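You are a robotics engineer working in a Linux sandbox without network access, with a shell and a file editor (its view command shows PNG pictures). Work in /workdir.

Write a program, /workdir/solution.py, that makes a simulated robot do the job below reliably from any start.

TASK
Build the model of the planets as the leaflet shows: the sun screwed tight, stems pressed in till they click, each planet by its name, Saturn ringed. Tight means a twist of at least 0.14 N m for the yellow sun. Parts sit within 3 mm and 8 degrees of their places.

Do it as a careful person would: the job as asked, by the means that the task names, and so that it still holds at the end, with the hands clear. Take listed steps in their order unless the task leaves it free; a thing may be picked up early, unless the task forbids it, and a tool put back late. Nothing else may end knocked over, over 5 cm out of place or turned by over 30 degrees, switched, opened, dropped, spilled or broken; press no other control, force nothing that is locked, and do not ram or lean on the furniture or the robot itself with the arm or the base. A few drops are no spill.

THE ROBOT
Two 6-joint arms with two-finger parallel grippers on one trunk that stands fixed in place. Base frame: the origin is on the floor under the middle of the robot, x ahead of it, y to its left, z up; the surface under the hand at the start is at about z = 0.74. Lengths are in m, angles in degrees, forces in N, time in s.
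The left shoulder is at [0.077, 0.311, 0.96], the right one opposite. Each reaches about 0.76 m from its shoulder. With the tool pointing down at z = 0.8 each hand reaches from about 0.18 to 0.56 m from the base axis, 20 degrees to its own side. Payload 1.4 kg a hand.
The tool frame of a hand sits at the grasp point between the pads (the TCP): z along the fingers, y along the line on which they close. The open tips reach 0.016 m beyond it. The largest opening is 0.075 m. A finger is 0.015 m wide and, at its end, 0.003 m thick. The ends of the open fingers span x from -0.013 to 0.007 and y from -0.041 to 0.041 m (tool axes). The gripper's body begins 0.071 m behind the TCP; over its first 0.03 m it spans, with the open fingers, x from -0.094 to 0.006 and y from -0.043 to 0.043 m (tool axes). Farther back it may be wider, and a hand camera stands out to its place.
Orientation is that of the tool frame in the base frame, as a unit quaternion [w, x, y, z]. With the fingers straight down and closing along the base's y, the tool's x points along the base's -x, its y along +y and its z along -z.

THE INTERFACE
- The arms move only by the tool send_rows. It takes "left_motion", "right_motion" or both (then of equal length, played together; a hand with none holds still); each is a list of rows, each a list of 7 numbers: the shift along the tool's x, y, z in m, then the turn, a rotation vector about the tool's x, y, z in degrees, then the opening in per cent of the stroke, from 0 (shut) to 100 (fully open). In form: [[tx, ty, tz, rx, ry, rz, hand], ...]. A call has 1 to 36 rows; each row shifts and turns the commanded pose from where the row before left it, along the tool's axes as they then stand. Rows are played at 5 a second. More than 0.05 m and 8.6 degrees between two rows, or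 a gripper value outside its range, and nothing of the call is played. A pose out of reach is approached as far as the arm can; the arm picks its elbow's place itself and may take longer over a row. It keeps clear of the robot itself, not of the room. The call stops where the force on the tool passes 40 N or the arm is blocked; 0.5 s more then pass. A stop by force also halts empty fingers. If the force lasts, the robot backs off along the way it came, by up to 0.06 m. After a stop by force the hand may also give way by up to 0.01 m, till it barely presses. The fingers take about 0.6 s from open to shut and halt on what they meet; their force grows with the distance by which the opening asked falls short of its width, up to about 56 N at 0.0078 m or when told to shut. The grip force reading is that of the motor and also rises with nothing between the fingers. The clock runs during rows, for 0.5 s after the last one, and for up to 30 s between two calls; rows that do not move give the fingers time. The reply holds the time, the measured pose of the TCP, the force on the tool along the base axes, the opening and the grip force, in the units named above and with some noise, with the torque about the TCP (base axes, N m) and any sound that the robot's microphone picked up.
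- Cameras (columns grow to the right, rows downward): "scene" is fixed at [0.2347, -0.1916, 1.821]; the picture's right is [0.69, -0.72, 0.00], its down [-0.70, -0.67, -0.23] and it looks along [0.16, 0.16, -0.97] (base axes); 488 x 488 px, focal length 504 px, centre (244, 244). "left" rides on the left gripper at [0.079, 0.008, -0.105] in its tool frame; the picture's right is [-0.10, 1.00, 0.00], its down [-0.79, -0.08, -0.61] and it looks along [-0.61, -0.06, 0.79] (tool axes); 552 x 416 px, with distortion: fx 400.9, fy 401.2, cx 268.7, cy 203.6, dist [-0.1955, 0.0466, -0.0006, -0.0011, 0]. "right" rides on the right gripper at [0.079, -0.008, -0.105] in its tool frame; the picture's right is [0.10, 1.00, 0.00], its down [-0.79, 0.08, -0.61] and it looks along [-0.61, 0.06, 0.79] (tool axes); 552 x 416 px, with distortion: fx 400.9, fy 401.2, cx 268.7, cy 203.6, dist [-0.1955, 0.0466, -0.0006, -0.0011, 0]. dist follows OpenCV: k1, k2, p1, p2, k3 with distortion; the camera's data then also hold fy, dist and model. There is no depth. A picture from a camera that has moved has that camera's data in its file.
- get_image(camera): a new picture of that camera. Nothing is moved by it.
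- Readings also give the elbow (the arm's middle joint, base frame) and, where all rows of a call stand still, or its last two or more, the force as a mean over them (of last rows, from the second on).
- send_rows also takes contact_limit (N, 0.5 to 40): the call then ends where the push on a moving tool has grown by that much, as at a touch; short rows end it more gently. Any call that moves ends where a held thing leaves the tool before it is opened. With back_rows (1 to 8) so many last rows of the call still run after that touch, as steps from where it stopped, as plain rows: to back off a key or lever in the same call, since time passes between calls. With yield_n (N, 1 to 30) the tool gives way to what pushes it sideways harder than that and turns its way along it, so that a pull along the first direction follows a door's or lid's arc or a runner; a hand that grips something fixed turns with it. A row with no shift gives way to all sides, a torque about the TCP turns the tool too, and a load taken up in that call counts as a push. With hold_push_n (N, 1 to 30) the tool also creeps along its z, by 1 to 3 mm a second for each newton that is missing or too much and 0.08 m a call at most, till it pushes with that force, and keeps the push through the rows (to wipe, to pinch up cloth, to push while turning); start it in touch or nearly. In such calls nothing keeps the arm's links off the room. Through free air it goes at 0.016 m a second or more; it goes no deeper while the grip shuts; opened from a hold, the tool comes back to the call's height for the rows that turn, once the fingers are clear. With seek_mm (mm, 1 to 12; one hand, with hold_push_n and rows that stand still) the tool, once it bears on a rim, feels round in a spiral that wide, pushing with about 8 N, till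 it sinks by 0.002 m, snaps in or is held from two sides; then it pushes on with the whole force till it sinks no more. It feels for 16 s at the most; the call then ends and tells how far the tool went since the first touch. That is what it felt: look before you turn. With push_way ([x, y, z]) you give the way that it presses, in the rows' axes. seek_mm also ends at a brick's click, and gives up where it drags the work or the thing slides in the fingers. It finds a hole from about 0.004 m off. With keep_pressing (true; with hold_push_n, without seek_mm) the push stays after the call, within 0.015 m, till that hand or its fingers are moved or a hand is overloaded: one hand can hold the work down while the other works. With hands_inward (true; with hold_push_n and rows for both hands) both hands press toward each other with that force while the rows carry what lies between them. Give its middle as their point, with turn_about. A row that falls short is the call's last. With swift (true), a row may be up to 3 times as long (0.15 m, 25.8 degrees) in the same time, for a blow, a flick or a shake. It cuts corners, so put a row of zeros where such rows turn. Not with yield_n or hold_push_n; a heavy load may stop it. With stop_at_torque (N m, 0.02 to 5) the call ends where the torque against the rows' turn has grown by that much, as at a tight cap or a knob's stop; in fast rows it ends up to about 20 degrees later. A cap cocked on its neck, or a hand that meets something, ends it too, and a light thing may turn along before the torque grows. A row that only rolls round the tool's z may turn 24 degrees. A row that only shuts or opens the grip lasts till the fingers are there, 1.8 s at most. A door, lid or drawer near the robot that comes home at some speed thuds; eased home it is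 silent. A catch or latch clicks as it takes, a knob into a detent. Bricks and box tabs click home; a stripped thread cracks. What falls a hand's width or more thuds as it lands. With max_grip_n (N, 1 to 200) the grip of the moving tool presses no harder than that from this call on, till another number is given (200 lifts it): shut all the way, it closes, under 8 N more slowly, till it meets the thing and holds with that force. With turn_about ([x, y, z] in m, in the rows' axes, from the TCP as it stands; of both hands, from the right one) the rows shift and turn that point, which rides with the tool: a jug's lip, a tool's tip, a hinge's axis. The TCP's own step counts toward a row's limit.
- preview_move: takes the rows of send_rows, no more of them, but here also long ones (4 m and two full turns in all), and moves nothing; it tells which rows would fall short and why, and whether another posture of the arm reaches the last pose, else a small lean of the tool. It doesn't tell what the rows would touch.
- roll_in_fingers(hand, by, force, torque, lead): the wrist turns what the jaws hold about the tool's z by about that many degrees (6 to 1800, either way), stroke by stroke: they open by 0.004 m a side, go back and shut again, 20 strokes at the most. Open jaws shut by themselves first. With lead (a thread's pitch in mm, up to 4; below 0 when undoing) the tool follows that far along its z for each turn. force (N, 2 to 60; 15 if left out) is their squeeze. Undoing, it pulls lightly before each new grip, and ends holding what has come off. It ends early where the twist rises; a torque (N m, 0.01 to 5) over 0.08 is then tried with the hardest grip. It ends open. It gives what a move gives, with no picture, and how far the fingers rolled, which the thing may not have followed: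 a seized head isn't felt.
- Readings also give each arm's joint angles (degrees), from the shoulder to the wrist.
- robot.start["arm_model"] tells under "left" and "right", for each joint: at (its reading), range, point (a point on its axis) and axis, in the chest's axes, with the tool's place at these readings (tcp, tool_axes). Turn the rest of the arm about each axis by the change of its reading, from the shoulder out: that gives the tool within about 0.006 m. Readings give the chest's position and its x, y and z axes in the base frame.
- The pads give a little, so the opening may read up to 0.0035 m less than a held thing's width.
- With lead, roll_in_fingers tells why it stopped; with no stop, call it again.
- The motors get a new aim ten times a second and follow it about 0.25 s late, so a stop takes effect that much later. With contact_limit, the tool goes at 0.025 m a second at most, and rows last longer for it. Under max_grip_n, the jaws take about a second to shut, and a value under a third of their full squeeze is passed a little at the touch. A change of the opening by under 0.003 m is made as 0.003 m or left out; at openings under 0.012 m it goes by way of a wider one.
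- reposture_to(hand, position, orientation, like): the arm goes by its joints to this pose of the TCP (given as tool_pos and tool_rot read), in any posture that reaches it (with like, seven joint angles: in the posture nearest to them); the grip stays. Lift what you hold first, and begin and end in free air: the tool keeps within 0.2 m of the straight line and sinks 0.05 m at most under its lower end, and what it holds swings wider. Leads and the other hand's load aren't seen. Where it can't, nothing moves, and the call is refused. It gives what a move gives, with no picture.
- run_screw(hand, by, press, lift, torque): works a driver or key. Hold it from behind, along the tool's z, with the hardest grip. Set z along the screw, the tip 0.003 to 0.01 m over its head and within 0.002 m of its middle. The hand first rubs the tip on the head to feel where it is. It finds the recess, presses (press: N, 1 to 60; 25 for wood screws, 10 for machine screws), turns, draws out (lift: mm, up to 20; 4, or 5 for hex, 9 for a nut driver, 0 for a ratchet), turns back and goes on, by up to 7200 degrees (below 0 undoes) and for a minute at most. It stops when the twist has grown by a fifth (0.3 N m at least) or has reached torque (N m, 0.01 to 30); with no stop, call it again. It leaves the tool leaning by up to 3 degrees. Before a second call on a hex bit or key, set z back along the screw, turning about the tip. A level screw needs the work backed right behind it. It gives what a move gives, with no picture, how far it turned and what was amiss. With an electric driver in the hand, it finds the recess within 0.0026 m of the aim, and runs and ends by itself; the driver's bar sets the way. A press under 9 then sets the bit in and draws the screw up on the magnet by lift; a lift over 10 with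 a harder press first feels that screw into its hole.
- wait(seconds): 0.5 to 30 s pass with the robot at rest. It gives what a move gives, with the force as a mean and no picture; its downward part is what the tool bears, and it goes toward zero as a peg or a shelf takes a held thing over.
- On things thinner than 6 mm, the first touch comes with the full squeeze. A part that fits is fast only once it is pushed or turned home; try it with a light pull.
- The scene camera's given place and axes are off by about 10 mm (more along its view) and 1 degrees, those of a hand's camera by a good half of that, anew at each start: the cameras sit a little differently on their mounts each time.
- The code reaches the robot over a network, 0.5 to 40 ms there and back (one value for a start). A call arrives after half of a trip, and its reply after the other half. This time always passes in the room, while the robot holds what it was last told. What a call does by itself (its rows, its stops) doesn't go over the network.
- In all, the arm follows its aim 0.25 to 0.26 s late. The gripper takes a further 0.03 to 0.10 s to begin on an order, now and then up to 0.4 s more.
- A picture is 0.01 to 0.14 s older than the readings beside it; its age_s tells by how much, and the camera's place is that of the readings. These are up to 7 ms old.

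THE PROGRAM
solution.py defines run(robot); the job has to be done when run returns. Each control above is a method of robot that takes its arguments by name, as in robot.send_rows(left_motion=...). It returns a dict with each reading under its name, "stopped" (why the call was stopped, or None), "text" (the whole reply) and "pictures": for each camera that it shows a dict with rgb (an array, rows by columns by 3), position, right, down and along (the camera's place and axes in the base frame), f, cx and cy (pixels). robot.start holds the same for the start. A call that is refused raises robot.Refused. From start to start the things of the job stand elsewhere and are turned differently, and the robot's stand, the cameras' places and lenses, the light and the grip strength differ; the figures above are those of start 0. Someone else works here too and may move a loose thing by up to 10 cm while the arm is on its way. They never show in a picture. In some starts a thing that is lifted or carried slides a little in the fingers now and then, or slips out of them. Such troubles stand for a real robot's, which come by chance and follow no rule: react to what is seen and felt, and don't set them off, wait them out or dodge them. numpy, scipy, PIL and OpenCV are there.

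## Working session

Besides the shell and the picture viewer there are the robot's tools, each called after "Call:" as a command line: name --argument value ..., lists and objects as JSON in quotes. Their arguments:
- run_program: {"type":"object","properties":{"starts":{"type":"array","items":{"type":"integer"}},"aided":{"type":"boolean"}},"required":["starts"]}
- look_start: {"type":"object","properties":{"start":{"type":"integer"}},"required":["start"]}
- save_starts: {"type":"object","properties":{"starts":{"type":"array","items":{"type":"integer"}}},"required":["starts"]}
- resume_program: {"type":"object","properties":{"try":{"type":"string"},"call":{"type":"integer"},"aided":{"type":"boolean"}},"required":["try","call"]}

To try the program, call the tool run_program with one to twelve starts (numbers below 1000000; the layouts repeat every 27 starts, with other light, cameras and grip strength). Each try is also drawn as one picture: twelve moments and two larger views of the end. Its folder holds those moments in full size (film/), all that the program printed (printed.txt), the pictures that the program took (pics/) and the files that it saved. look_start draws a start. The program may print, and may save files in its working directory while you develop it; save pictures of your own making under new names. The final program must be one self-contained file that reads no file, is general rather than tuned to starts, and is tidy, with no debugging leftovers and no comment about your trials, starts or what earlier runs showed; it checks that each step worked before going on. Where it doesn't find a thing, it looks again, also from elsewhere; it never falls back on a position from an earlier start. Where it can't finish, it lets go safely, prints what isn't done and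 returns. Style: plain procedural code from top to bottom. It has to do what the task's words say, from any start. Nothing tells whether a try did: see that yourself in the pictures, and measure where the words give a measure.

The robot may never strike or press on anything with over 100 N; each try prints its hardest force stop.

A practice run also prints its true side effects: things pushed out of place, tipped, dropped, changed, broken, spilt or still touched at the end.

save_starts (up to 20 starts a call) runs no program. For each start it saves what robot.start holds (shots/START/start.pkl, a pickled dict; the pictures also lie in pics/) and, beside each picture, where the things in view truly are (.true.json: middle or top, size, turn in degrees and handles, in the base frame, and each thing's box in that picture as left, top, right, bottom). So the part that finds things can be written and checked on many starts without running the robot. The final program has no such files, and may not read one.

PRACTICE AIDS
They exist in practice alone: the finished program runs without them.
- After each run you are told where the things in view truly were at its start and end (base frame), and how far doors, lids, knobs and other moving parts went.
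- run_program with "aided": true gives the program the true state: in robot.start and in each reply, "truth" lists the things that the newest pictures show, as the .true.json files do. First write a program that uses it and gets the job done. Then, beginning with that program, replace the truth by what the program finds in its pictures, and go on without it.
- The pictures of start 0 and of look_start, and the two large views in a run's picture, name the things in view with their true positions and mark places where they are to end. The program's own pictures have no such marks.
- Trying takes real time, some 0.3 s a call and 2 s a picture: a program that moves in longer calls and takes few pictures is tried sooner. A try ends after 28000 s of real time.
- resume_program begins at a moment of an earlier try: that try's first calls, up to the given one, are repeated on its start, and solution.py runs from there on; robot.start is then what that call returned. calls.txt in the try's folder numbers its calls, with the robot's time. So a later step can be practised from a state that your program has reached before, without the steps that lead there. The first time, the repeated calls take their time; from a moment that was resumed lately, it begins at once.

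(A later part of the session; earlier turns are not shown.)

View /workdir/tmp/a.png

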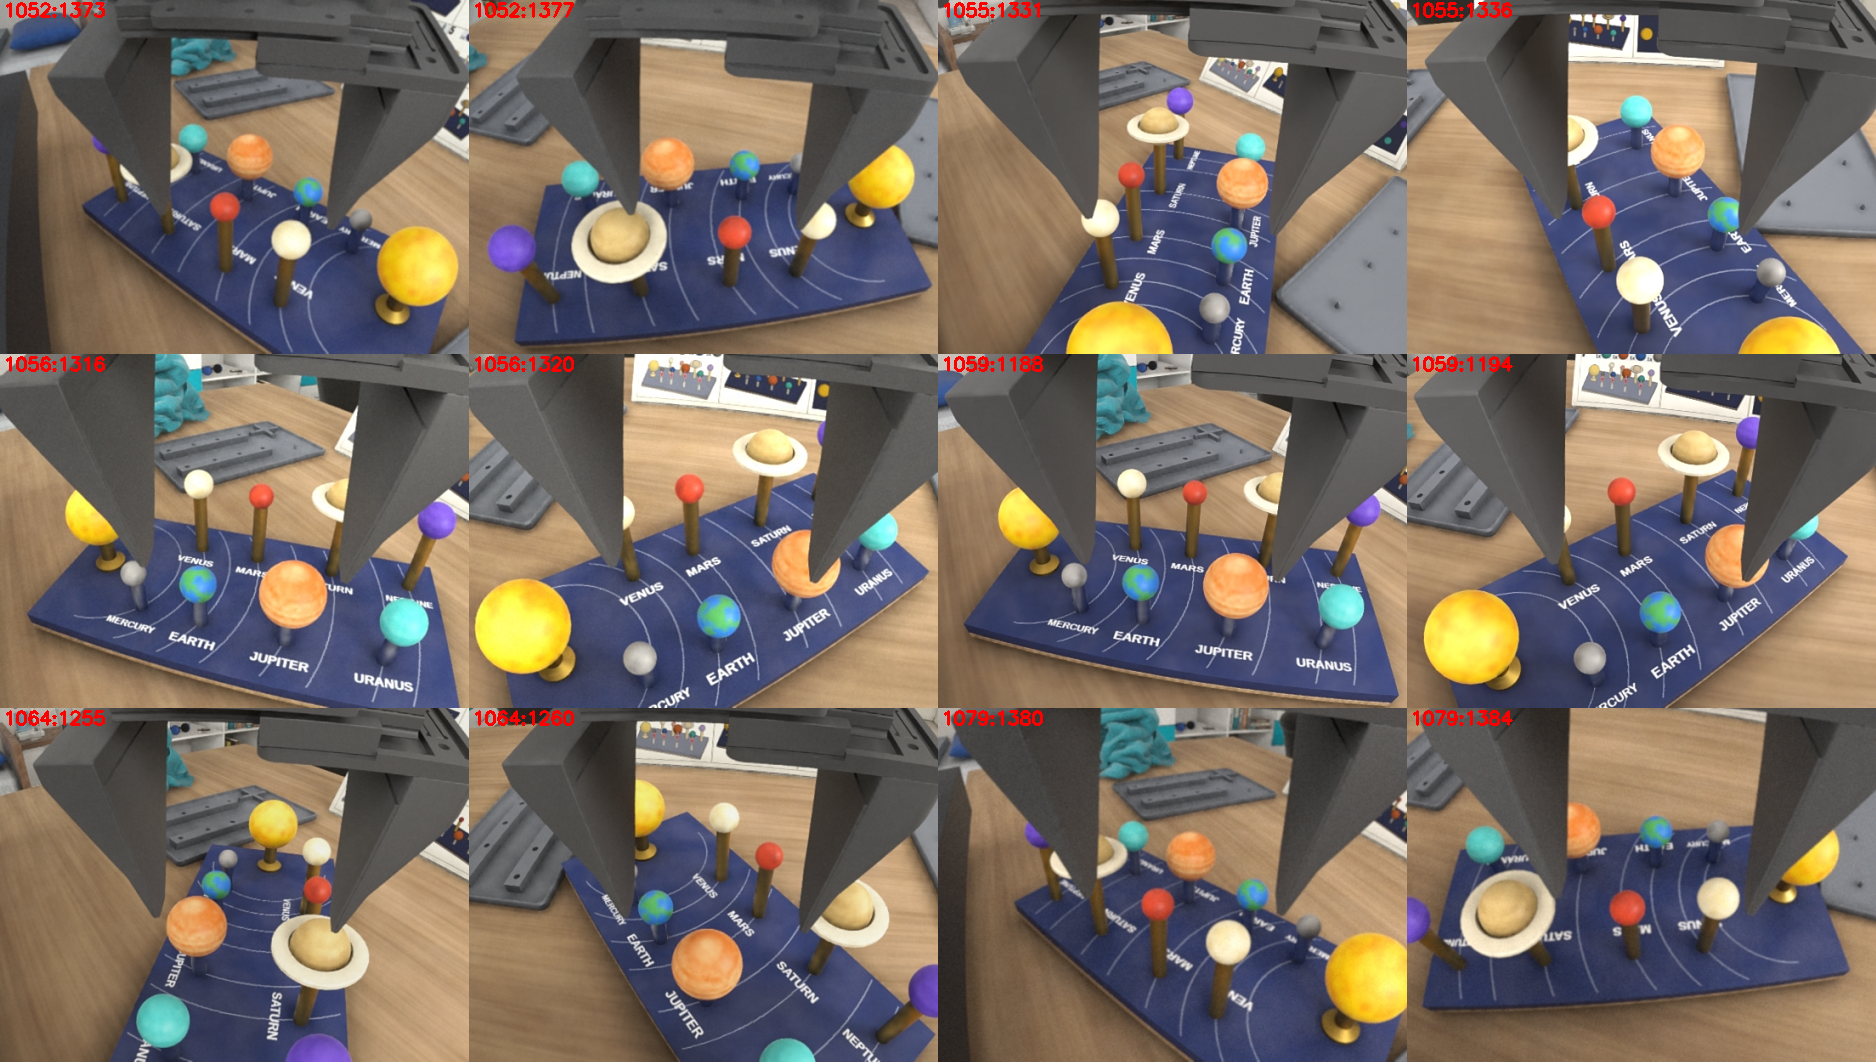

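```bash
cd /workdir; ls runs | tail -8; cat dev/last.py; cat dev/pm.py; for d in runs/071*; do echo == $d; cat $d/printed.txt | head -40; done
```

```text
069_start1052
070_start1052
071_start1052
071_start1055
071_start1056
071_start1059
071_start1064
071_start1079
# last.py run: the last two own pictures of each start of a run
import sys,glob,cv2,numpy as np,os
ims=[]
for d in sorted(glob.glob(f'/workdir/runs/{sys.argv[1]}_*')):
    fs=sorted((int(os.path.basename(f).split('_')[0]),f) for f in glob.glob(d+'/pics/*.png'))
    for n,f in (fs[-3],fs[-1]):
        im=np.ascontiguousarray(cv2.imread(f)[::-1,::-1]); im=cv2.resize(im,None,fx=.85,fy=.85,interpolation=cv2.INTER_AREA); cv2.putText(im,d.split('start')[1]+':'+str(n),(3,16),0,.6,(0,0,255),2); ims.append(im)
while len(ims)%4: ims.append(ims[0]*0)
cv2.imwrite('/workdir/tmp/a.png',np.vstack([np.hstack(ims[i:i+4]) for i in range(0,len(ims),4)]))
# pm.py run first last [cols] [zoom] [x0 y0 x1 y1]: montage of a run's own pictures by call number
import sys,glob,cv2,numpy as np,os
run,a,b=sys.argv[1],int(sys.argv[2]),int(sys.argv[3]); cols=int(sys.argv[4]) if len(sys.argv)>4 else 6; z=float(sys.argv[5]) if len(sys.argv)>5 else .55
fs=sorted((int(os.path.basename(f).split('_')[0]),f) for f in glob.glob(f'/workdir/runs/{run}/pics/*.png'))
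ims=[]
for n,f in fs:
    if a<=n<=b and 'scene' not in f:
        im=cv2.imread(f)[::-1,::-1]
        if len(sys.argv)>6: x0,y0,x1,y1=map(int,sys.argv[6:10]); im=im[y0:y1,x0:x1]
        im=cv2.resize(im,None,fx=z,fy=z,interpolation=cv2.INTER_AREA if z<1 else cv2.INTER_CUBIC); cv2.putText(im,str(n),(3,16),0,.6,(0,0,255),2); ims.append(im)
while len(ims)%cols: ims.append(ims[0]*0)
cv2.imwrite('/workdir/tmp/a.png',np.vstack([np.hstack(ims[i:i+cols]) for i in range(0,len(ims),cols)])); print(len(ims))
== runs/071_start1052
Setback: the left arm did not get through: stopped in row 5 (left hand): the held thing left the tool; the commanded pose is now the measured one
The model is built.
== runs/071_start1055
The model is built.
== runs/071_start1056
Setback: the short part was missed
The model is built.
== runs/071_start1059
The model is built.
== runs/071_start1064
The model is built.
== runs/071_start1079
Setback: the Venus part is not where it was
The model is built.
```

Call:
run_program --starts '[1083,1087,1090,1094,1098,1103]'

```text
start 1083: the program ran to its end; ended at 1653 s after 1312 calls; force stops 0; side effects: none; picture: runs/072_start1083/film.png
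truly, at the start (base frame, m): planet board middle [0.515, 0.083, 0.77], turned -84.0 degrees; grey planet middle [0.513, -0.276, 0.754], turned -89.0 degrees; cream planet middle [0.447, -0.197, 0.757], turned -89.0 degrees; blue planet middle [0.581, -0.274, 0.757], turned -89.0 degrees; red planet middle [0.512, -0.196, 0.755], turned -89.0 degrees; orange planet middle [0.652, -0.193, 0.766], turned -89.0 degrees; planet ring middle [0.632, 0.41, 0.755], turned -90.0 degrees; beige planet middle [0.653, -0.273, 0.762], turned -89.0 degrees; teal planet middle [0.448, -0.277, 0.76], turned -89.0 degrees; purple planet middle [0.58, -0.194, 0.759], turned -89.0 degrees; short silver stem middle [0.391, 0.317, 0.749], turned 156.0 degrees; long gold stem middle [0.435, 0.4, 0.786], turned -90.0 degrees; short silver stem middle [0.48, 0.33, 0.771], turned -90.0 degrees; long gold stem middle [0.48, 0.4, 0.786], turned -90.0 degrees; short silver stem middle [0.525, 0.33, 0.771], turned -90.0 degrees; long gold stem middle [0.525, 0.4, 0.786], turned -90.0 degrees
truly, at the end (base frame, m): planet board middle [0.365, 0.081, 0.77], turned -47.0 degrees; grey planet middle [0.282, 0.11, 0.8], turned -11.0 degrees; cream planet middle [0.36, 0.152, 0.833], turned -47.0 degrees; blue planet middle [0.318, 0.072, 0.803], turned -37.0 degrees; red planet middle [0.398, 0.111, 0.831], turned -70.0 degrees; orange planet middle [0.363, 0.024, 0.812], turned -52.0 degrees; planet ring middle [0.446, 0.06, 0.838], turned -163.0 degrees; beige planet middle [0.445, 0.06, 0.838], turned -45.0 degrees; teal planet middle [0.414, -0.031, 0.806], turned -54.0 degrees; purple planet middle [0.494, 0.007, 0.835], turned -105.0 degrees; short silver stem middle [0.414, -0.031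, 0.775], turned 35.0 degrees; long gold stem middle [0.36, 0.152, 0.79], turned -130.0 degrees; short silver stem middle [0.282, 0.11, 0.775], turned -146.0 degrees; long gold stem middle [0.398, 0.111, 0.79], turned -132.0 degrees; short silver stem middle [0.318, 0.072, 0.775], turned -126.0 degrees; long gold stem middle [0.445, 0.06, 0.79], turned -133.0 degrees
Setback: the short part was missed
The model is built.

start 1087: the program ran to its end; ended at 1606 s after 1274 calls; force stops 0; side effects: none; picture: runs/072_start1087/film.png
truly, at the start (base frame, m): planet board middle [0.493, 0.069, 0.77], turned -89.0 degrees; grey planet middle [0.505, -0.25, 0.754], turned -90.0 degrees; cream planet middle [0.44, -0.17, 0.757], turned -90.0 degrees; blue planet middle [0.573, -0.25, 0.757], turned -90.0 degrees; red planet middle [0.505, -0.17, 0.755], turned -90.0 degrees; planet ring middle [0.632, 0.41, 0.755], turned -90.0 degrees; beige planet middle [0.645, -0.25, 0.762], turned -90.0 degrees; teal planet middle [0.44, -0.25, 0.76], turned -90.0 degrees; purple planet middle [0.573, -0.17, 0.759], turned -90.0 degrees; short silver stem middle [0.283, 0.321, 0.746], turned -36.0 degrees; long gold stem middle [0.435, 0.4, 0.786], turned -90.0 degrees; short silver stem middle [0.48, 0.33, 0.771], turned -90.0 degrees; long gold stem middle [0.48, 0.4, 0.786], turned -90.0 degrees; short silver stem middle [0.525, 0.33, 0.771], turned -90.0 degrees; long gold stem middle [0.525, 0.4, 0.786], turned -90.0 degrees; short silver stem middle [0.57, 0.33, 0.771], turned -90.0 degrees
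truly, at the end (base frame, m): planet board middle [0.37, 0.088, 0.77], turned -61.0 degrees; grey planet middle [0.297, 0.135, 0.8], turned -35.0 degrees; cream planet middle [0.382, 0.158, 0.833], turned -45.0 degrees; blue planet middle [0.322, 0.09, 0.803], turned -39.0 degrees; red planet middle [0.409, 0.11, 0.831], turned -50.0 degrees; orange planet middle [0.355, 0.033, 0.812], turned -52.0 degrees; planet ring middle [0.444, 0.049, 0.838], turned -166.0 degrees; beige planet middle [0.444, 0.049, 0.838], turned -51.0 degrees; teal planet middle [0.391, -0.032, 0.806], turned -61.0 degrees; purple planet middle [0.479, -0.014, 0.835], turned -110.0 degrees; short silver stem middle [0.392, -0.032, 0.775], turned 83.0 degrees; long gold stem middle [0.382, 0.158, 0.79], turned -121.0 degrees; short silver stem middle [0.297, 0.136, 0.775], turned -152.0 degrees; long gold stem middle [0.444, 0.049, 0.79], turned -137.0 degrees; long gold stem middle [0.479, -0.014, 0.79], turned -140.0 degrees; yellow sun middle [0.305, 0.202, 0.817], turned -115.0 degrees
The model is built.

start 1090: the program ran to its end; ended at 1644 s after 1307 calls; force stops 0; side effects: none; picture: runs/072_start1090/film.png
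truly, at the start (base frame, m): planet board middle [0.443, 0.191, 0.77], turned 21.0 degrees; grey planet middle [0.499, -0.155, 0.754], turned -90.0 degrees; cream planet middle [0.435, -0.075, 0.757], turned -90.0 degrees; blue planet middle [0.567, -0.156, 0.757], turned -90.0 degrees; red planet middle [0.5, -0.075, 0.755], turned -90.0 degrees; orange planet middle [0.64, -0.076, 0.766], turned -90.0 degrees; planet ring middle [0.633, 0.501, 0.755], turned -89.0 degrees; beige planet middle [0.639, -0.156, 0.762], turned -90.0 degrees; teal planet middle [0.434, -0.155, 0.76], turned -90.0 degrees; purple planet middle [0.568, -0.076, 0.759], turned -90.0 degrees; short silver stem middle [0.288, 0.414, 0.746], turned 173.0 degrees; long gold stem middle [0.436, 0.489, 0.786], turned -89.0 degrees; short silver stem middle [0.482, 0.419, 0.771], turned -89.0 degrees; long gold stem middle [0.481, 0.489, 0.786], turned -89.0 degrees; short silver stem middle [0.527, 0.42, 0.771], turned -89.0 degrees; long gold stem middle [0.526, 0.49, 0.786], turned -89.0 degrees
truly, at the end (base frame, m): planet board middle [0.36, 0.041, 0.77], turned 42.0 degrees; grey planet middle [0.329, -0.041, 0.8], turned -63.0 degrees; cream planet middle [0.289, 0.038, 0.833], turned -55.0 degrees; blue planet middle [0.368, -0.006, 0.803], turned -71.0 degrees; red planet middle [0.33, 0.074, 0.831], turned -103.0 degrees; orange planet middle [0.417, 0.038, 0.812], turned -57.0 degrees; planet ring middle [0.381, 0.122, 0.838], turned -150.0 degrees; beige planet middle [0.382, 0.122, 0.838], turned -49.0 degrees; teal planet middle [0.473, 0.088, 0.806], turned -77.0 degrees; purple planet middle [0.436, 0.17, 0.835], turned -58.0 degrees; short silver stem middle [0.472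, 0.088, 0.775], turned 145.0 degrees; long gold stem middle [0.289, 0.038, 0.79], turned -173.0 degrees; short silver stem middle [0.329, -0.041, 0.775], turned 175.0 degrees; long gold stem middle [0.33, 0.075, 0.79], turned -156.0 degrees; short silver stem middle [0.368, -0.006, 0.775], turned -147.0 degrees; long gold stem middle [0.382, 0.121, 0.79], turned -142.0 degrees
The model is built.

start 1094: the program ran to its end; ended at 1610 s after 1268 calls; force stops 0; side effects: none; picture: runs/072_start1094/film.png
truly, at the start (base frame, m): planet board middle [0.481, 0.121, 0.77], turned -10.0 degrees; grey planet middle [0.49, -0.162, 0.754], turned -91.0 degrees; cream planet middle [0.426, -0.081, 0.757], turned -91.0 degrees; blue planet middle [0.558, -0.163, 0.757], turned -91.0 degrees; red planet middle [0.491, -0.082, 0.755], turned -91.0 degrees; orange planet middle [0.631, -0.084, 0.766], turned -91.0 degrees; planet ring middle [0.632, 0.51, 0.755], turned -90.0 degrees; beige planet middle [0.63, -0.164, 0.762], turned -91.0 degrees; teal planet middle [0.425, -0.161, 0.76], turned -91.0 degrees; purple planet middle [0.559, -0.083, 0.759], turned -91.0 degrees; short silver stem middle [0.417, 0.374, 0.746], turned -5.0 degrees; long gold stem middle [0.435, 0.5, 0.786], turned -90.0 degrees; short silver stem middle [0.48, 0.43, 0.771], turned -90.0 degrees; long gold stem middle [0.48, 0.5, 0.786], turned -90.0 degrees; short silver stem middle [0.525, 0.43, 0.771], turned -90.0 degrees; long gold stem middle [0.525, 0.5, 0.786], turned -90.0 degrees
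truly, at the end (base frame, m): planet board middle [0.371, 0.063, 0.77], turned 19.0 degrees; grey planet middle [0.311, -0.001, 0.8], turned -47.0 degrees; cream planet middle [0.304, 0.087, 0.833], turned -64.0 degrees; blue planet middle [0.36, 0.016, 0.803], turned -57.0 degrees; red planet middle [0.356, 0.105, 0.831], turned -93.0 degrees; orange planet middle [0.422, 0.038, 0.812], turned -68.0 degrees; planet ring middle [0.422, 0.129, 0.838], turned -147.0 degrees; beige planet middle [0.422, 0.129, 0.838], turned -53.0 degrees; teal planet middle [0.493, 0.063, 0.806], turned -70.0 degrees; purple planet middle [0.491, 0.152, 0.835], turned -98.0 degrees; long gold stem middle [0.305, 0.087, 0.79], turned -161.0 degrees; long gold stem middle [0.357, 0.105, 0.79], turned -152.0 degrees; short silver stem middle [0.36, 0.017, 0.775], turned -148.0 degrees; long gold stem middle [0.423, 0.128, 0.79], turned -141.0 degrees; short silver stem middle [0.422, 0.038, 0.775], turned -140.0 degrees; long gold stem middle [0.491, 0.152, 0.79], turned -131.0 degrees
The model is built.

start 1098: the program ran to its end; ended at 1569 s after 1228 calls; force stops 0; side effects: none; picture: runs/072_start1098/film.png
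truly, at the start (base frame, m): planet board middle [0.535, 0.032, 0.77], turned -90.0 degrees; grey planet middle [0.498, -0.332, 0.754], turned -92.0 degrees; cream planet middle [0.436, -0.25, 0.757], turned -92.0 degrees; blue planet middle [0.566, -0.334, 0.757], turned -92.0 degrees; red planet middle [0.501, -0.252, 0.755], turned -92.0 degrees; orange planet middle [0.641, -0.256, 0.766], turned -92.0 degrees; planet ring middle [0.632, 0.36, 0.755], turned -90.0 degrees; beige planet middle [0.638, -0.336, 0.762], turned -92.0 degrees; teal planet middle [0.433, -0.33, 0.76], turned -92.0 degrees; purple planet middle [0.569, -0.254, 0.759], turned -92.0 degrees; short silver stem middle [0.273, 0.283, 0.746], turned 141.0 degrees; long gold stem middle [0.435, 0.35, 0.786], turned -90.0 degrees; long gold stem middle [0.48, 0.35, 0.786], turned -90.0 degrees; short silver stem middle [0.525, 0.28, 0.771], turned -90.0 degrees; long gold stem middle [0.525, 0.35, 0.786], turned -90.0 degrees; short silver stem middle [0.57, 0.28, 0.771], turned -90.0 degrees
truly, at the end (base frame, m): planet board middle [0.334, 0.06, 0.77], turned -64.0 degrees; grey planet middle [0.264, 0.113, 0.8], turned -24.0 degrees; cream planet middle [0.351, 0.129, 0.833], turned -33.0 degrees; blue planet middle [0.287, 0.066, 0.803], turned -28.0 degrees; red planet middle [0.375, 0.08, 0.831], turned -46.0 degrees; orange planet middle [0.316, 0.007, 0.812], turned -45.0 degrees; planet ring middle [0.406, 0.017, 0.838], turned -163.0 degrees; beige planet middle [0.405, 0.017, 0.838], turned -24.0 degrees; teal planet middle [0.348, -0.061, 0.806], turned -46.0 degrees; purple planet middle [0.437, -0.048, 0.835], turned -122.0 degrees; short silver stem middle [0.349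, -0.061, 0.775], turned 27.0 degrees; long gold stem middle [0.351, 0.129, 0.79], turned -118.0 degrees; short silver stem middle [0.264, 0.113, 0.775], turned -148.0 degrees; long gold stem middle [0.405, 0.017, 0.79], turned -136.0 degrees; long gold stem middle [0.437, -0.048, 0.79], turned -140.0 degrees; yellow sun middle [0.277, 0.179, 0.817], turned -113.0 degrees
Setback: the post part is not where it was
The model is built.

start 1103: the program ran to its end; ended at 1523 s after 1196 calls; force stops 0; side effects: none; picture: runs/072_start1103/film.png
truly, at the start (base frame, m): planet board middle [0.472, 0.03, 0.77], turned -176.0 degrees; grey planet middle [0.496, -0.256, 0.754], turned -94.0 degrees; cream planet middle [0.437, -0.172, 0.757], turned -94.0 degrees; blue planet middle [0.564, -0.26, 0.757], turned -94.0 degrees; red planet middle [0.502, -0.176, 0.755], turned -94.0 degrees; orange planet middle [0.641, -0.185, 0.766], turned -94.0 degrees; planet ring middle [0.633, 0.4, 0.755], turned -89.0 degrees; beige planet middle [0.636, -0.265, 0.762], turned -94.0 degrees; teal planet middle [0.432, -0.252, 0.76], turned -94.0 degrees; short silver stem middle [0.27, 0.26, 0.746], turned -130.0 degrees; long gold stem middle [0.436, 0.388, 0.786], turned -89.0 degrees; short silver stem middle [0.481, 0.318, 0.771], turned -89.0 degrees; long gold stem middle [0.481, 0.388, 0.786], turned -89.0 degrees; short silver stem middle [0.526, 0.319, 0.771], turned -89.0 degrees; long gold stem middle [0.526, 0.389, 0.786], turned -89.0 degrees; short silver stem middle [0.571, 0.319, 0.771], turned -89.0 degrees
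truly, at the end (base frame, m): planet board middle [0.381, 0.105, 0.77], turned -145.0 degrees; grey planet middle [0.423, 0.182, 0.8], turned -74.0 degrees; cream planet middle [0.452, 0.099, 0.833], turned -56.0 degrees; blue planet middle [0.38, 0.152, 0.803], turned -31.0 degrees; red planet middle [0.407, 0.068, 0.831], turned -92.0 degrees; orange planet middle [0.325, 0.115, 0.812], turned -45.0 degrees; planet ring middle [0.349, 0.029, 0.838], turned -174.0 degrees; beige planet middle [0.349, 0.028, 0.838], turned -74.0 degrees; teal planet middle [0.264, 0.072, 0.806], turned -37.0 degrees; purple planet middle [0.29, -0.013, 0.835], turned -94.0 degrees; short silver stem middle [0.264, 0.072, 0.775], turned 52.0 degrees; long gold stem middle [0.452, 0.099, 0.79], turned -131.0 degrees; short silver stem middle [0.423, 0.182, 0.775], turned -101.0 degrees; long gold stem middle [0.407, 0.068, 0.79], turned -136.0 degrees; short silver stem middle [0.38, 0.152, 0.775], turned -117.0 degrees; long gold stem middle [0.349, 0.028, 0.79], turned -145.0 degrees
The model is built.
```

```bash
cd /workdir; cmp solution.py tmp/final_C.py && echo same; python3 dev/last.py 072; for d in runs/072*; do echo == $d; cat $d/printed.txt | head -40; done
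```

```text
same
== runs/072_start1083
Setback: the short part was missed
The model is built.
== runs/072_start1087
The model is built.
== runs/072_start1090
The model is built.
== runs/072_start1094
The model is built.
== runs/072_start1098
Setback: the post part is not where it was
The model is built.
== runs/072_start1103
The model is built.
```

View /workdir/tmp/a.png

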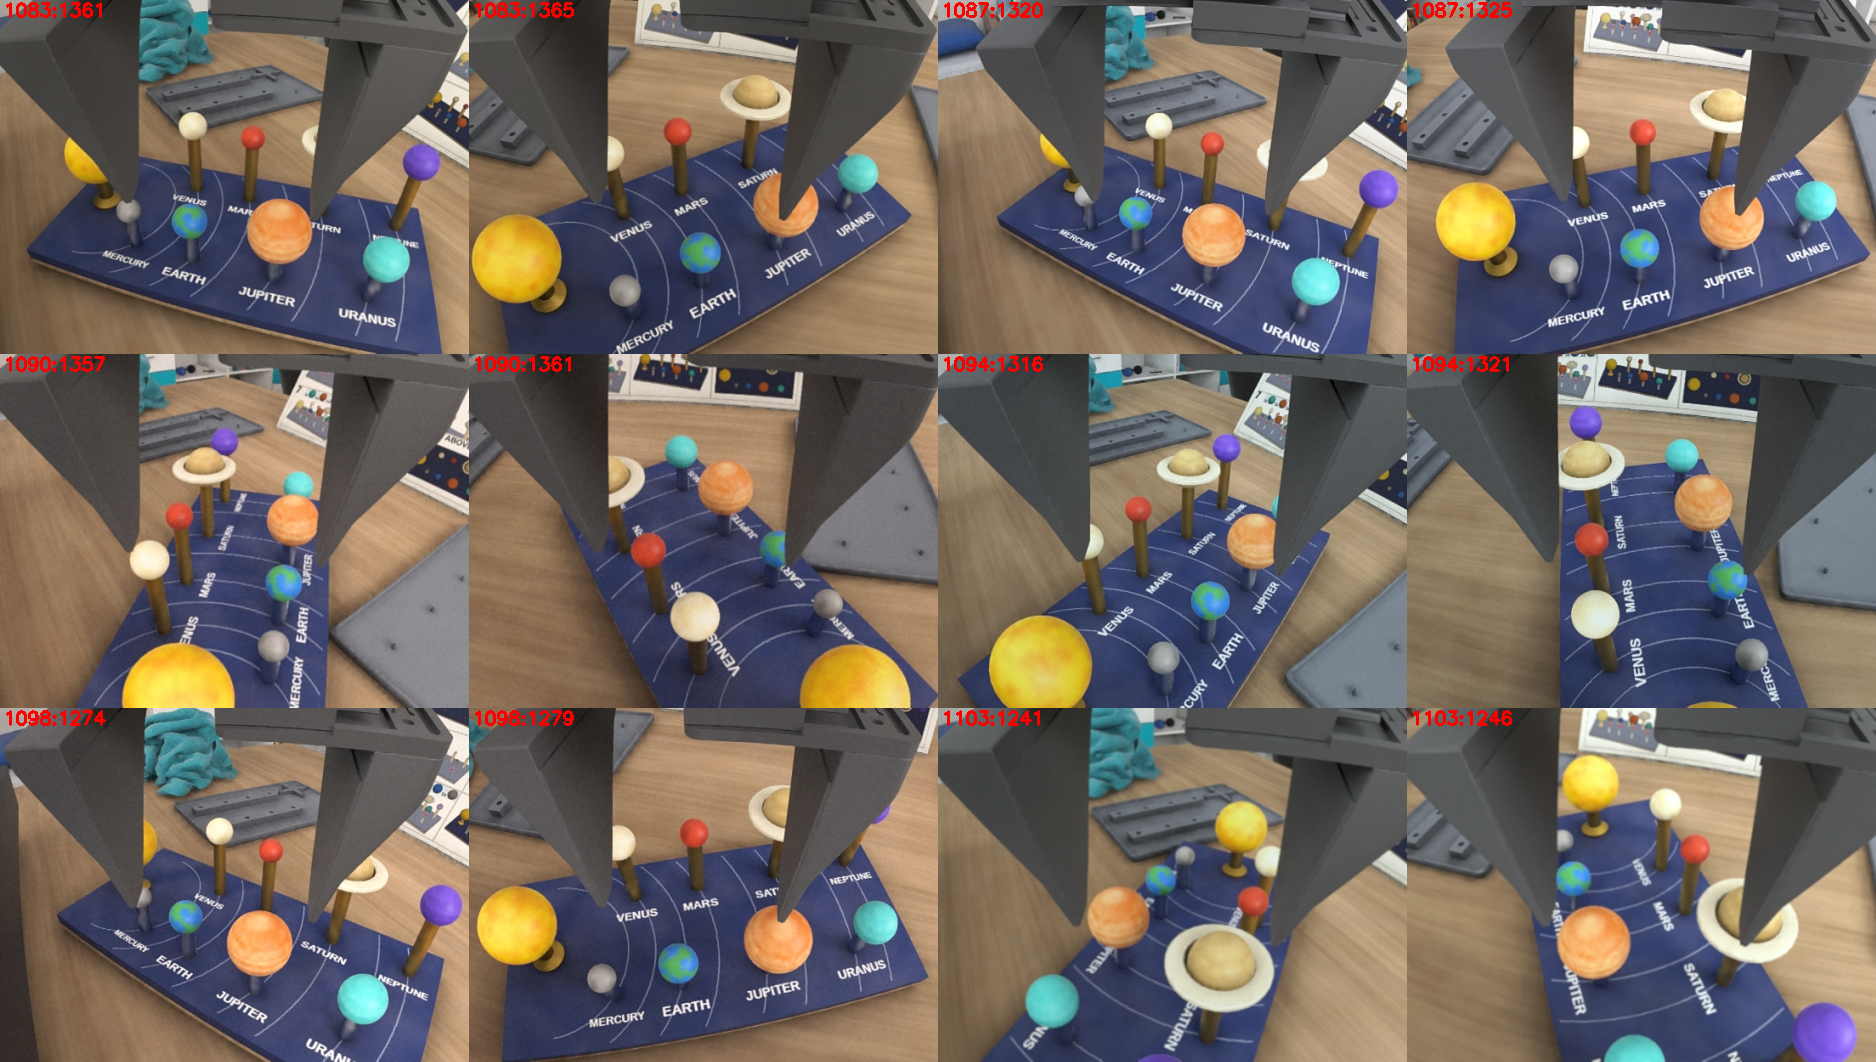

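```bash
cd /workdir; ls runs/071_start1052; head -5 runs/071_start1052/calls.txt; grep -n -i "left the tool" runs/07[12]*/calls.txt | cut -c1-260; for d in runs/07[12]*; do echo $d click $(grep -c -i click $d/calls.txt) thud $(grep -c -i thud $d/calls.txt) crack $(grep -c -i crack $d/calls.txt); done
```

```text
calls.txt
film
film.png
pics
printed.txt
solution.py
1 2.8 s send_rows
2 8.0 s send_rows
3 8.0 s get_image
4 12.1 s send_rows
5 12.1 s get_image
runs/071_start1052 click 0 thud 0 crack 0
runs/071_start1055 click 0 thud 0 crack 0
runs/071_start1056 click 0 thud 0 crack 0
runs/071_start1059 click 0 thud 0 crack 0
runs/071_start1064 click 0 thud 0 crack 0
runs/071_start1079 click 0 thud 0 crack 0
runs/072_start1083 click 0 thud 0 crack 0
runs/072_start1087 click 0 thud 0 crack 0
runs/072_start1090 click 0 thud 0 crack 0
runs/072_start1094 click 0 thud 0 crack 0
runs/072_start1098 click 0 thud 0 crack 0
runs/072_start1103 click 0 thud 0 crack 0
```

```bash
cd /workdir; grep -n -i "click" solution.py | head -20; echo; grep -n -i "TIGHT" solution.py | head -20; echo; tail -75 solution.py; ls runs/071_start1052/pics | wc -l; ls runs/071_start1052/pics | grep scene | sort -n | tr '\n' ' '; echo;  ls runs/071_start1055/pics | grep scene | sort -n | tr '\n' ' '
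```

```text
1901:    """Press the held part down, harder and harder, till it clicks; False if it doesn't."""
1906:        if clicked() or not push(hand, base, force) or norm((foot_of(carry(hand)) - foot)[:2]) > 0.006:
1909:    return clicked()
1912:def clicked():
1913:    return 'snap' in S.heard or 'click' in S.heard
2281:        raise Failed(f'the stem for {name} did not click')

43:SUN_LOOSE, SUN_TIGHT = 0.0624, 0.0556
2025:    the handle, is then to be tightened again."""
2342:        pin(sun, POST + np.clip(height, SUN_TIGHT, SUN_LOOSE) * UP)
2374:    """Run the sun down in a grip that slips at its seat, then tighten it to twice the torque asked."""
2399:        if sun.spot[2] > SUN_TIGHT + 0.003:
2405:            S.placed['sun'] = pin(S.placed.pop('loose sun'), POST + SUN_TIGHT * UP)
2407:    raise Failed('the sun did not come tight')


def out_of_time():
    return S.reply['t'] > PATIENCE


def persist(step, *arguments):
    """Do a step. After a setback look anew, in turn for its part and at everything, and try again."""
    for attempt in range(8):
        try:
            if attempt or any(S.held.values()):
                free_hands()
            if attempt:
                if S.wanted is not None and S.wanted.state == 'loose':
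                    forget(S.wanted)
                if attempt % 2 == 0 and step is not take_stock:
                    take_stock()
                    bring_board_near()
            step(*arguments)
            return True
        except (Failed, S.robot.Refused, ValueError) as setback:
            S.setbacks += 1
            print('Setback:', setback)
            if attempt and out_of_time():
                break
    return False


def leaflet():
    """The leaflet's steps in their order: what each one places, on what, and how."""
    yield 'sun', 'post', screw_sun
    for kind, names in ROWS.items():
        for name in names:
            yield name + ' stem', 'post', set_stem, name, kind
    for name in ROWS['long']:
        yield name, name + ' stem', set_planet, name
    yield 'ring', 'Saturn', set_ring
    for name in ROWS['short']:
        yield name, name + ' stem', set_planet, name


def inspect():
    """Look the model over once more; parts that are not in their places are forgotten."""
    hand = 'right'
    use(hand)
    S.opening[hand] = STROKE
    views = list(views_of(hand, S.board[:3, 3], [(0, 15, 0.3), (45, 15, 0.28), (-45, 15, 0.28)]))
    for name in ('ring', *HOLES):
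        if name in S.placed:
            confirm(hand, name, views)


def undone():
    return [name for name, *_ in leaflet() if name not in S.placed]


def leave_table():
    free_hands()
    for hand in HANDS:
        park(hand)


def run(robot):
    begin(robot)
    if persist(take_stock):
        persist(bring_board_near)
        for _ in range(2):
            for name, base, *step in leaflet():
                if name not in S.placed and base in S.placed and not out_of_time() and not persist(*step):
                    persist(free_hands)
            persist(inspect)
            if not undone():
                break
    if not persist(leave_table):
        print('The hands could not be cleared.')
    print('Not done: ' + ', '.join(undone()) if undone() else 'The model is built.')
658
000_scene.json 000_scene.png 
000_scene.json 000_scene.png 
```

View /workdir/runs/071_start1052/film.png

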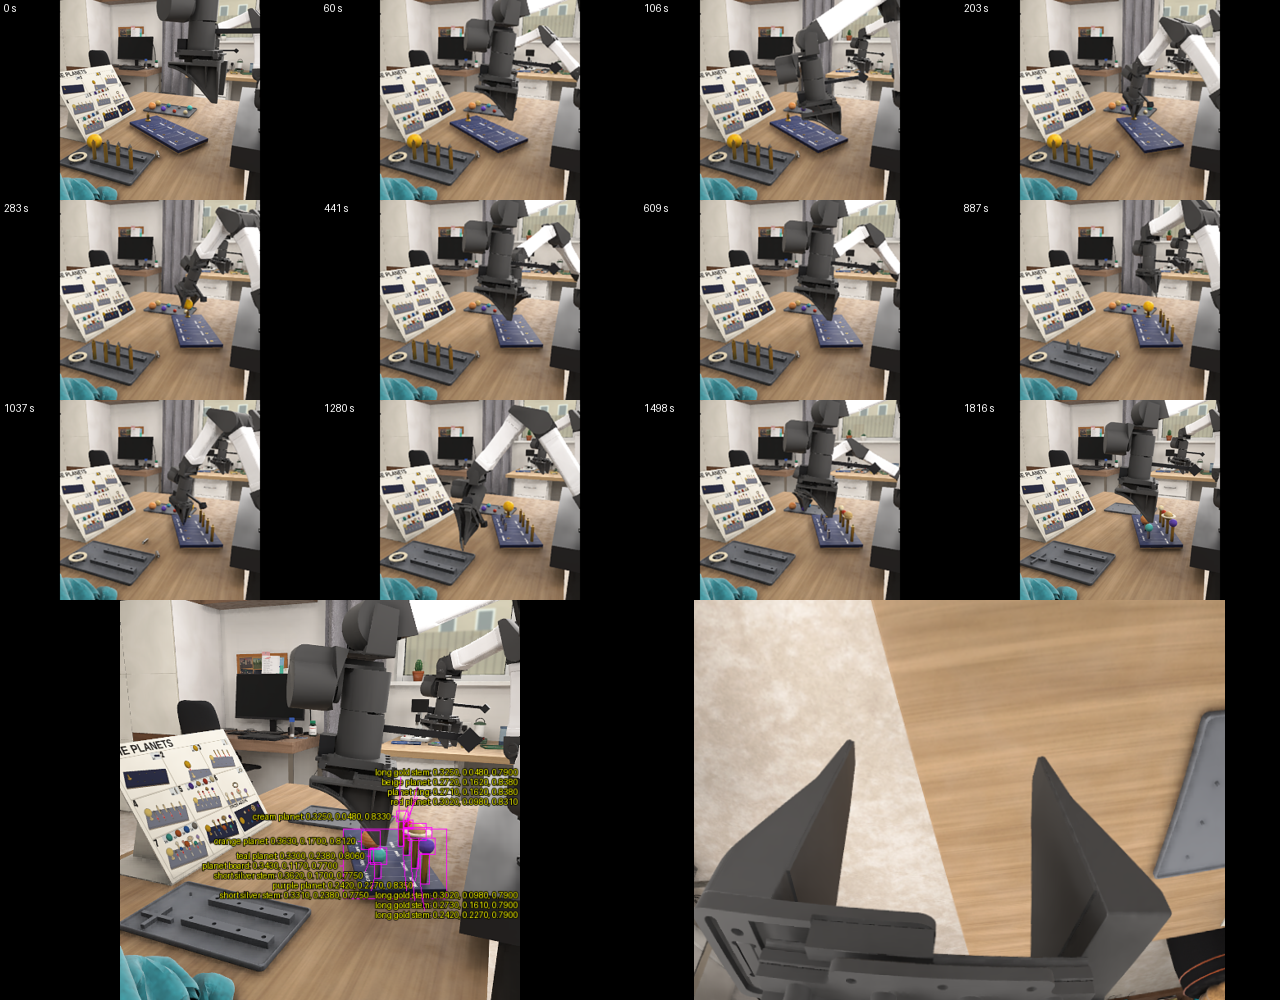

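```bash
cd /workdir; awk '$2>880 && $2<1060' runs/071_start1052/calls.txt | sed -n '1p;$p'; a=$(awk '$2>880{print $1; exit}' runs/071_start1052/calls.txt); b=$(awk '$2>1040{print $1; exit}' runs/071_start1052/calls.txt); python3 dev/pm.py 071_start1052 $((a+40)) $((b+50)) 6 .55; sed -n 2372,2408p solution.py; grep -n -i -E "open\(|import |truth|debug|start [0-9]|trial" solution.py
```

```text
573 881.0 s send_rows
715 1056.7 s get_image
30

def screw_sun():
    """Run the sun down in a grip that slips at its seat, then tighten it to twice the torque asked."""
    fresh = 'loose sun' not in S.placed
    if fresh:
        set_sun()
    sun = S.placed['loose sun']
    hand = max(HANDS, key=lambda hand: min(joint_room(hand, round_sun(hand, sun, roll)) for roll in (-60, 0, 60)))
    rolls = free_rolls(hand, sun)
    if len(rolls) < 5:
        raise Failed('the sun lies out of reach')
    first, last = rolls[0], rolls[-1]
    use(hand)
    if not fresh:
        confirm(hand, 'loose sun')
    come_to(hand, sun, round_sun(hand, sun, first), 0.072, 0.05)
    pin(sun, sun.spot)
    roll, running = first, [0.07] * 3
    for _ in range(4800 // (first - last)):
        take_sun(hand, sun, roll, first, 8)
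        free = np.median(running)
        roll, torques = turn_sun(hand, sun, first, last, 30, free + 0.12)
        running += torques
        if torques[-1] < free + 0.12:
            continue
        start = max(roll, last + 55)
        take_sun(hand, sun, roll, start, 25)
        if sun.spot[2] > SUN_TIGHT + 0.003:
            roll = turn_sun(hand, sun, start, first, first - last, np.inf)[0]
            continue
        roll, torques = turn_sun(hand, sun, start, start - 45, 1.2, free + 0.28)
        if torques[-1] >= free + 0.28:
            rise(hand, 0.05)
            S.placed['sun'] = pin(S.placed.pop('loose sun'), POST + SUN_TIGHT * UP)
            return
    raise Failed('the sun did not come tight')

9:from contextlib import suppress
10:from itertools import chain, product
11:from types import SimpleNamespace
13:import cv2
14:import numpy as np
15:from scipy import ndimage
```

View /workdir/tmp/a.png

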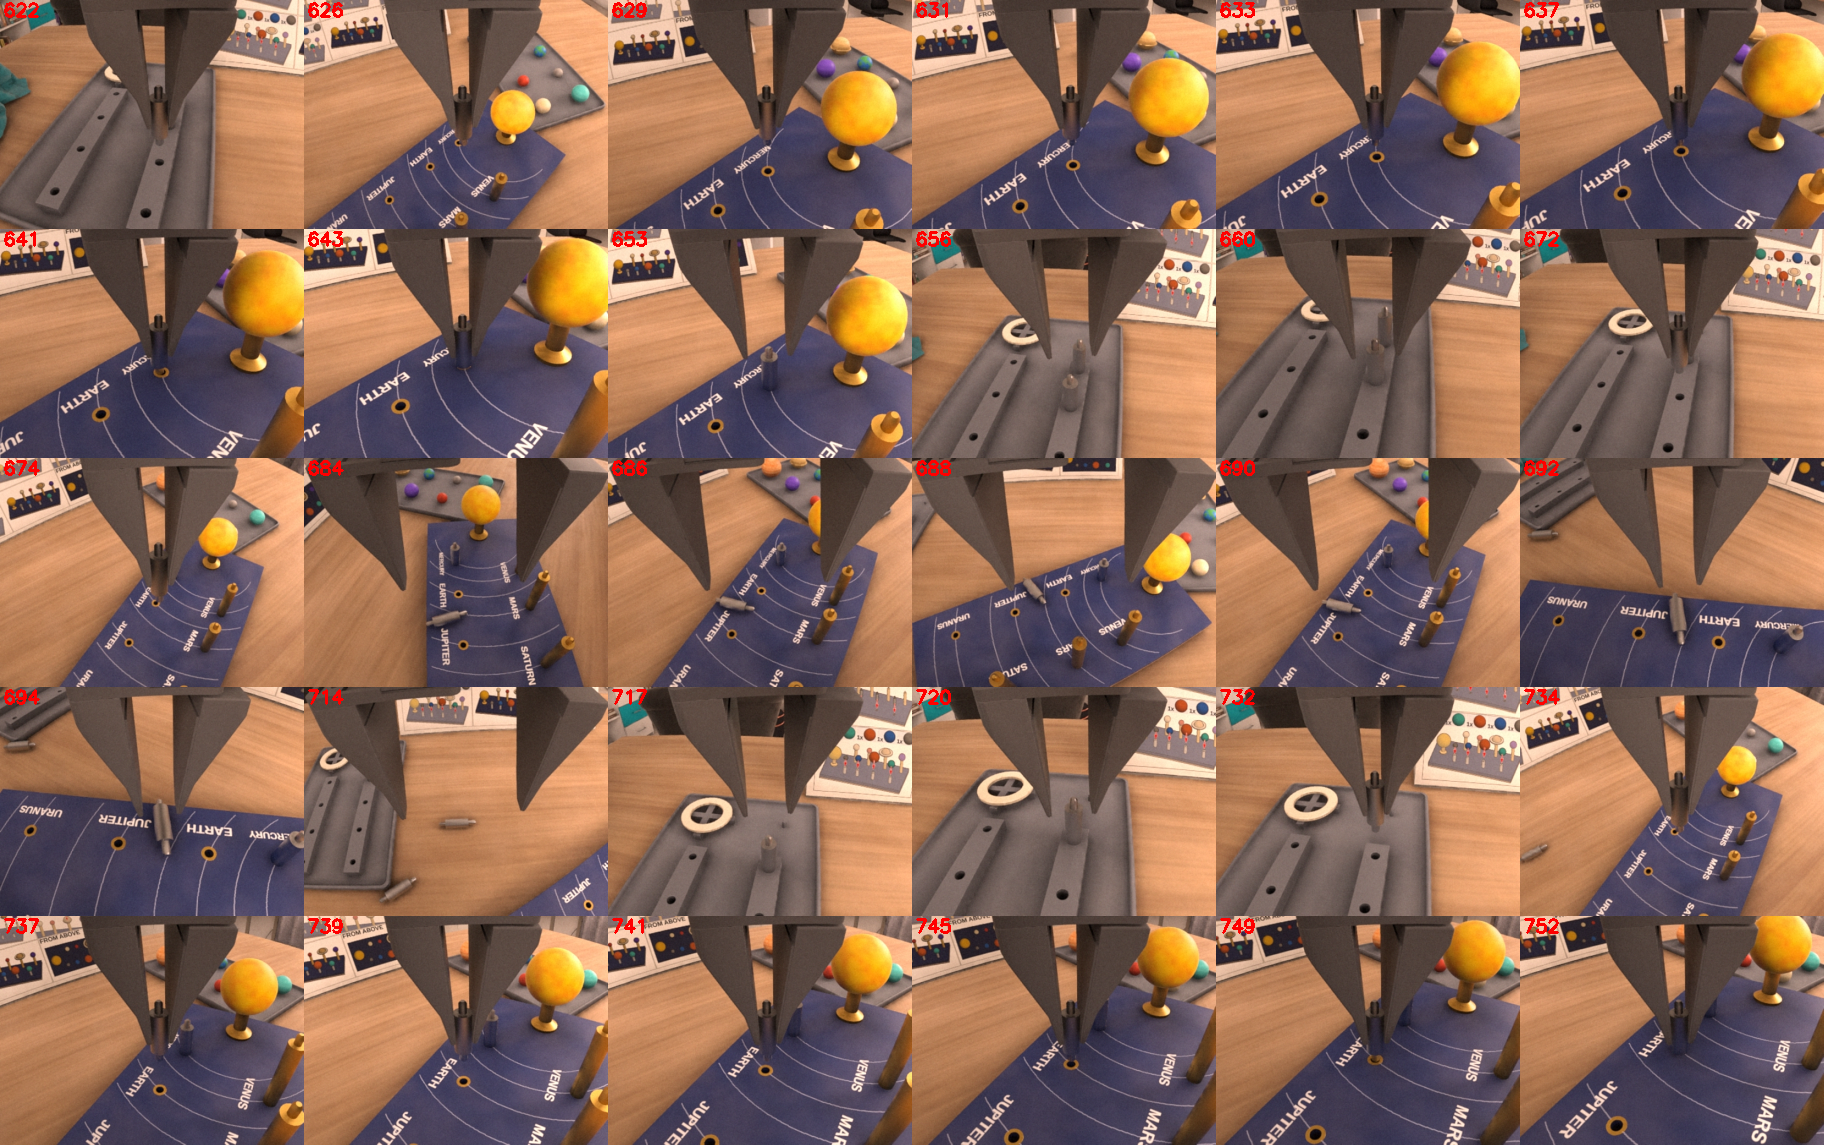

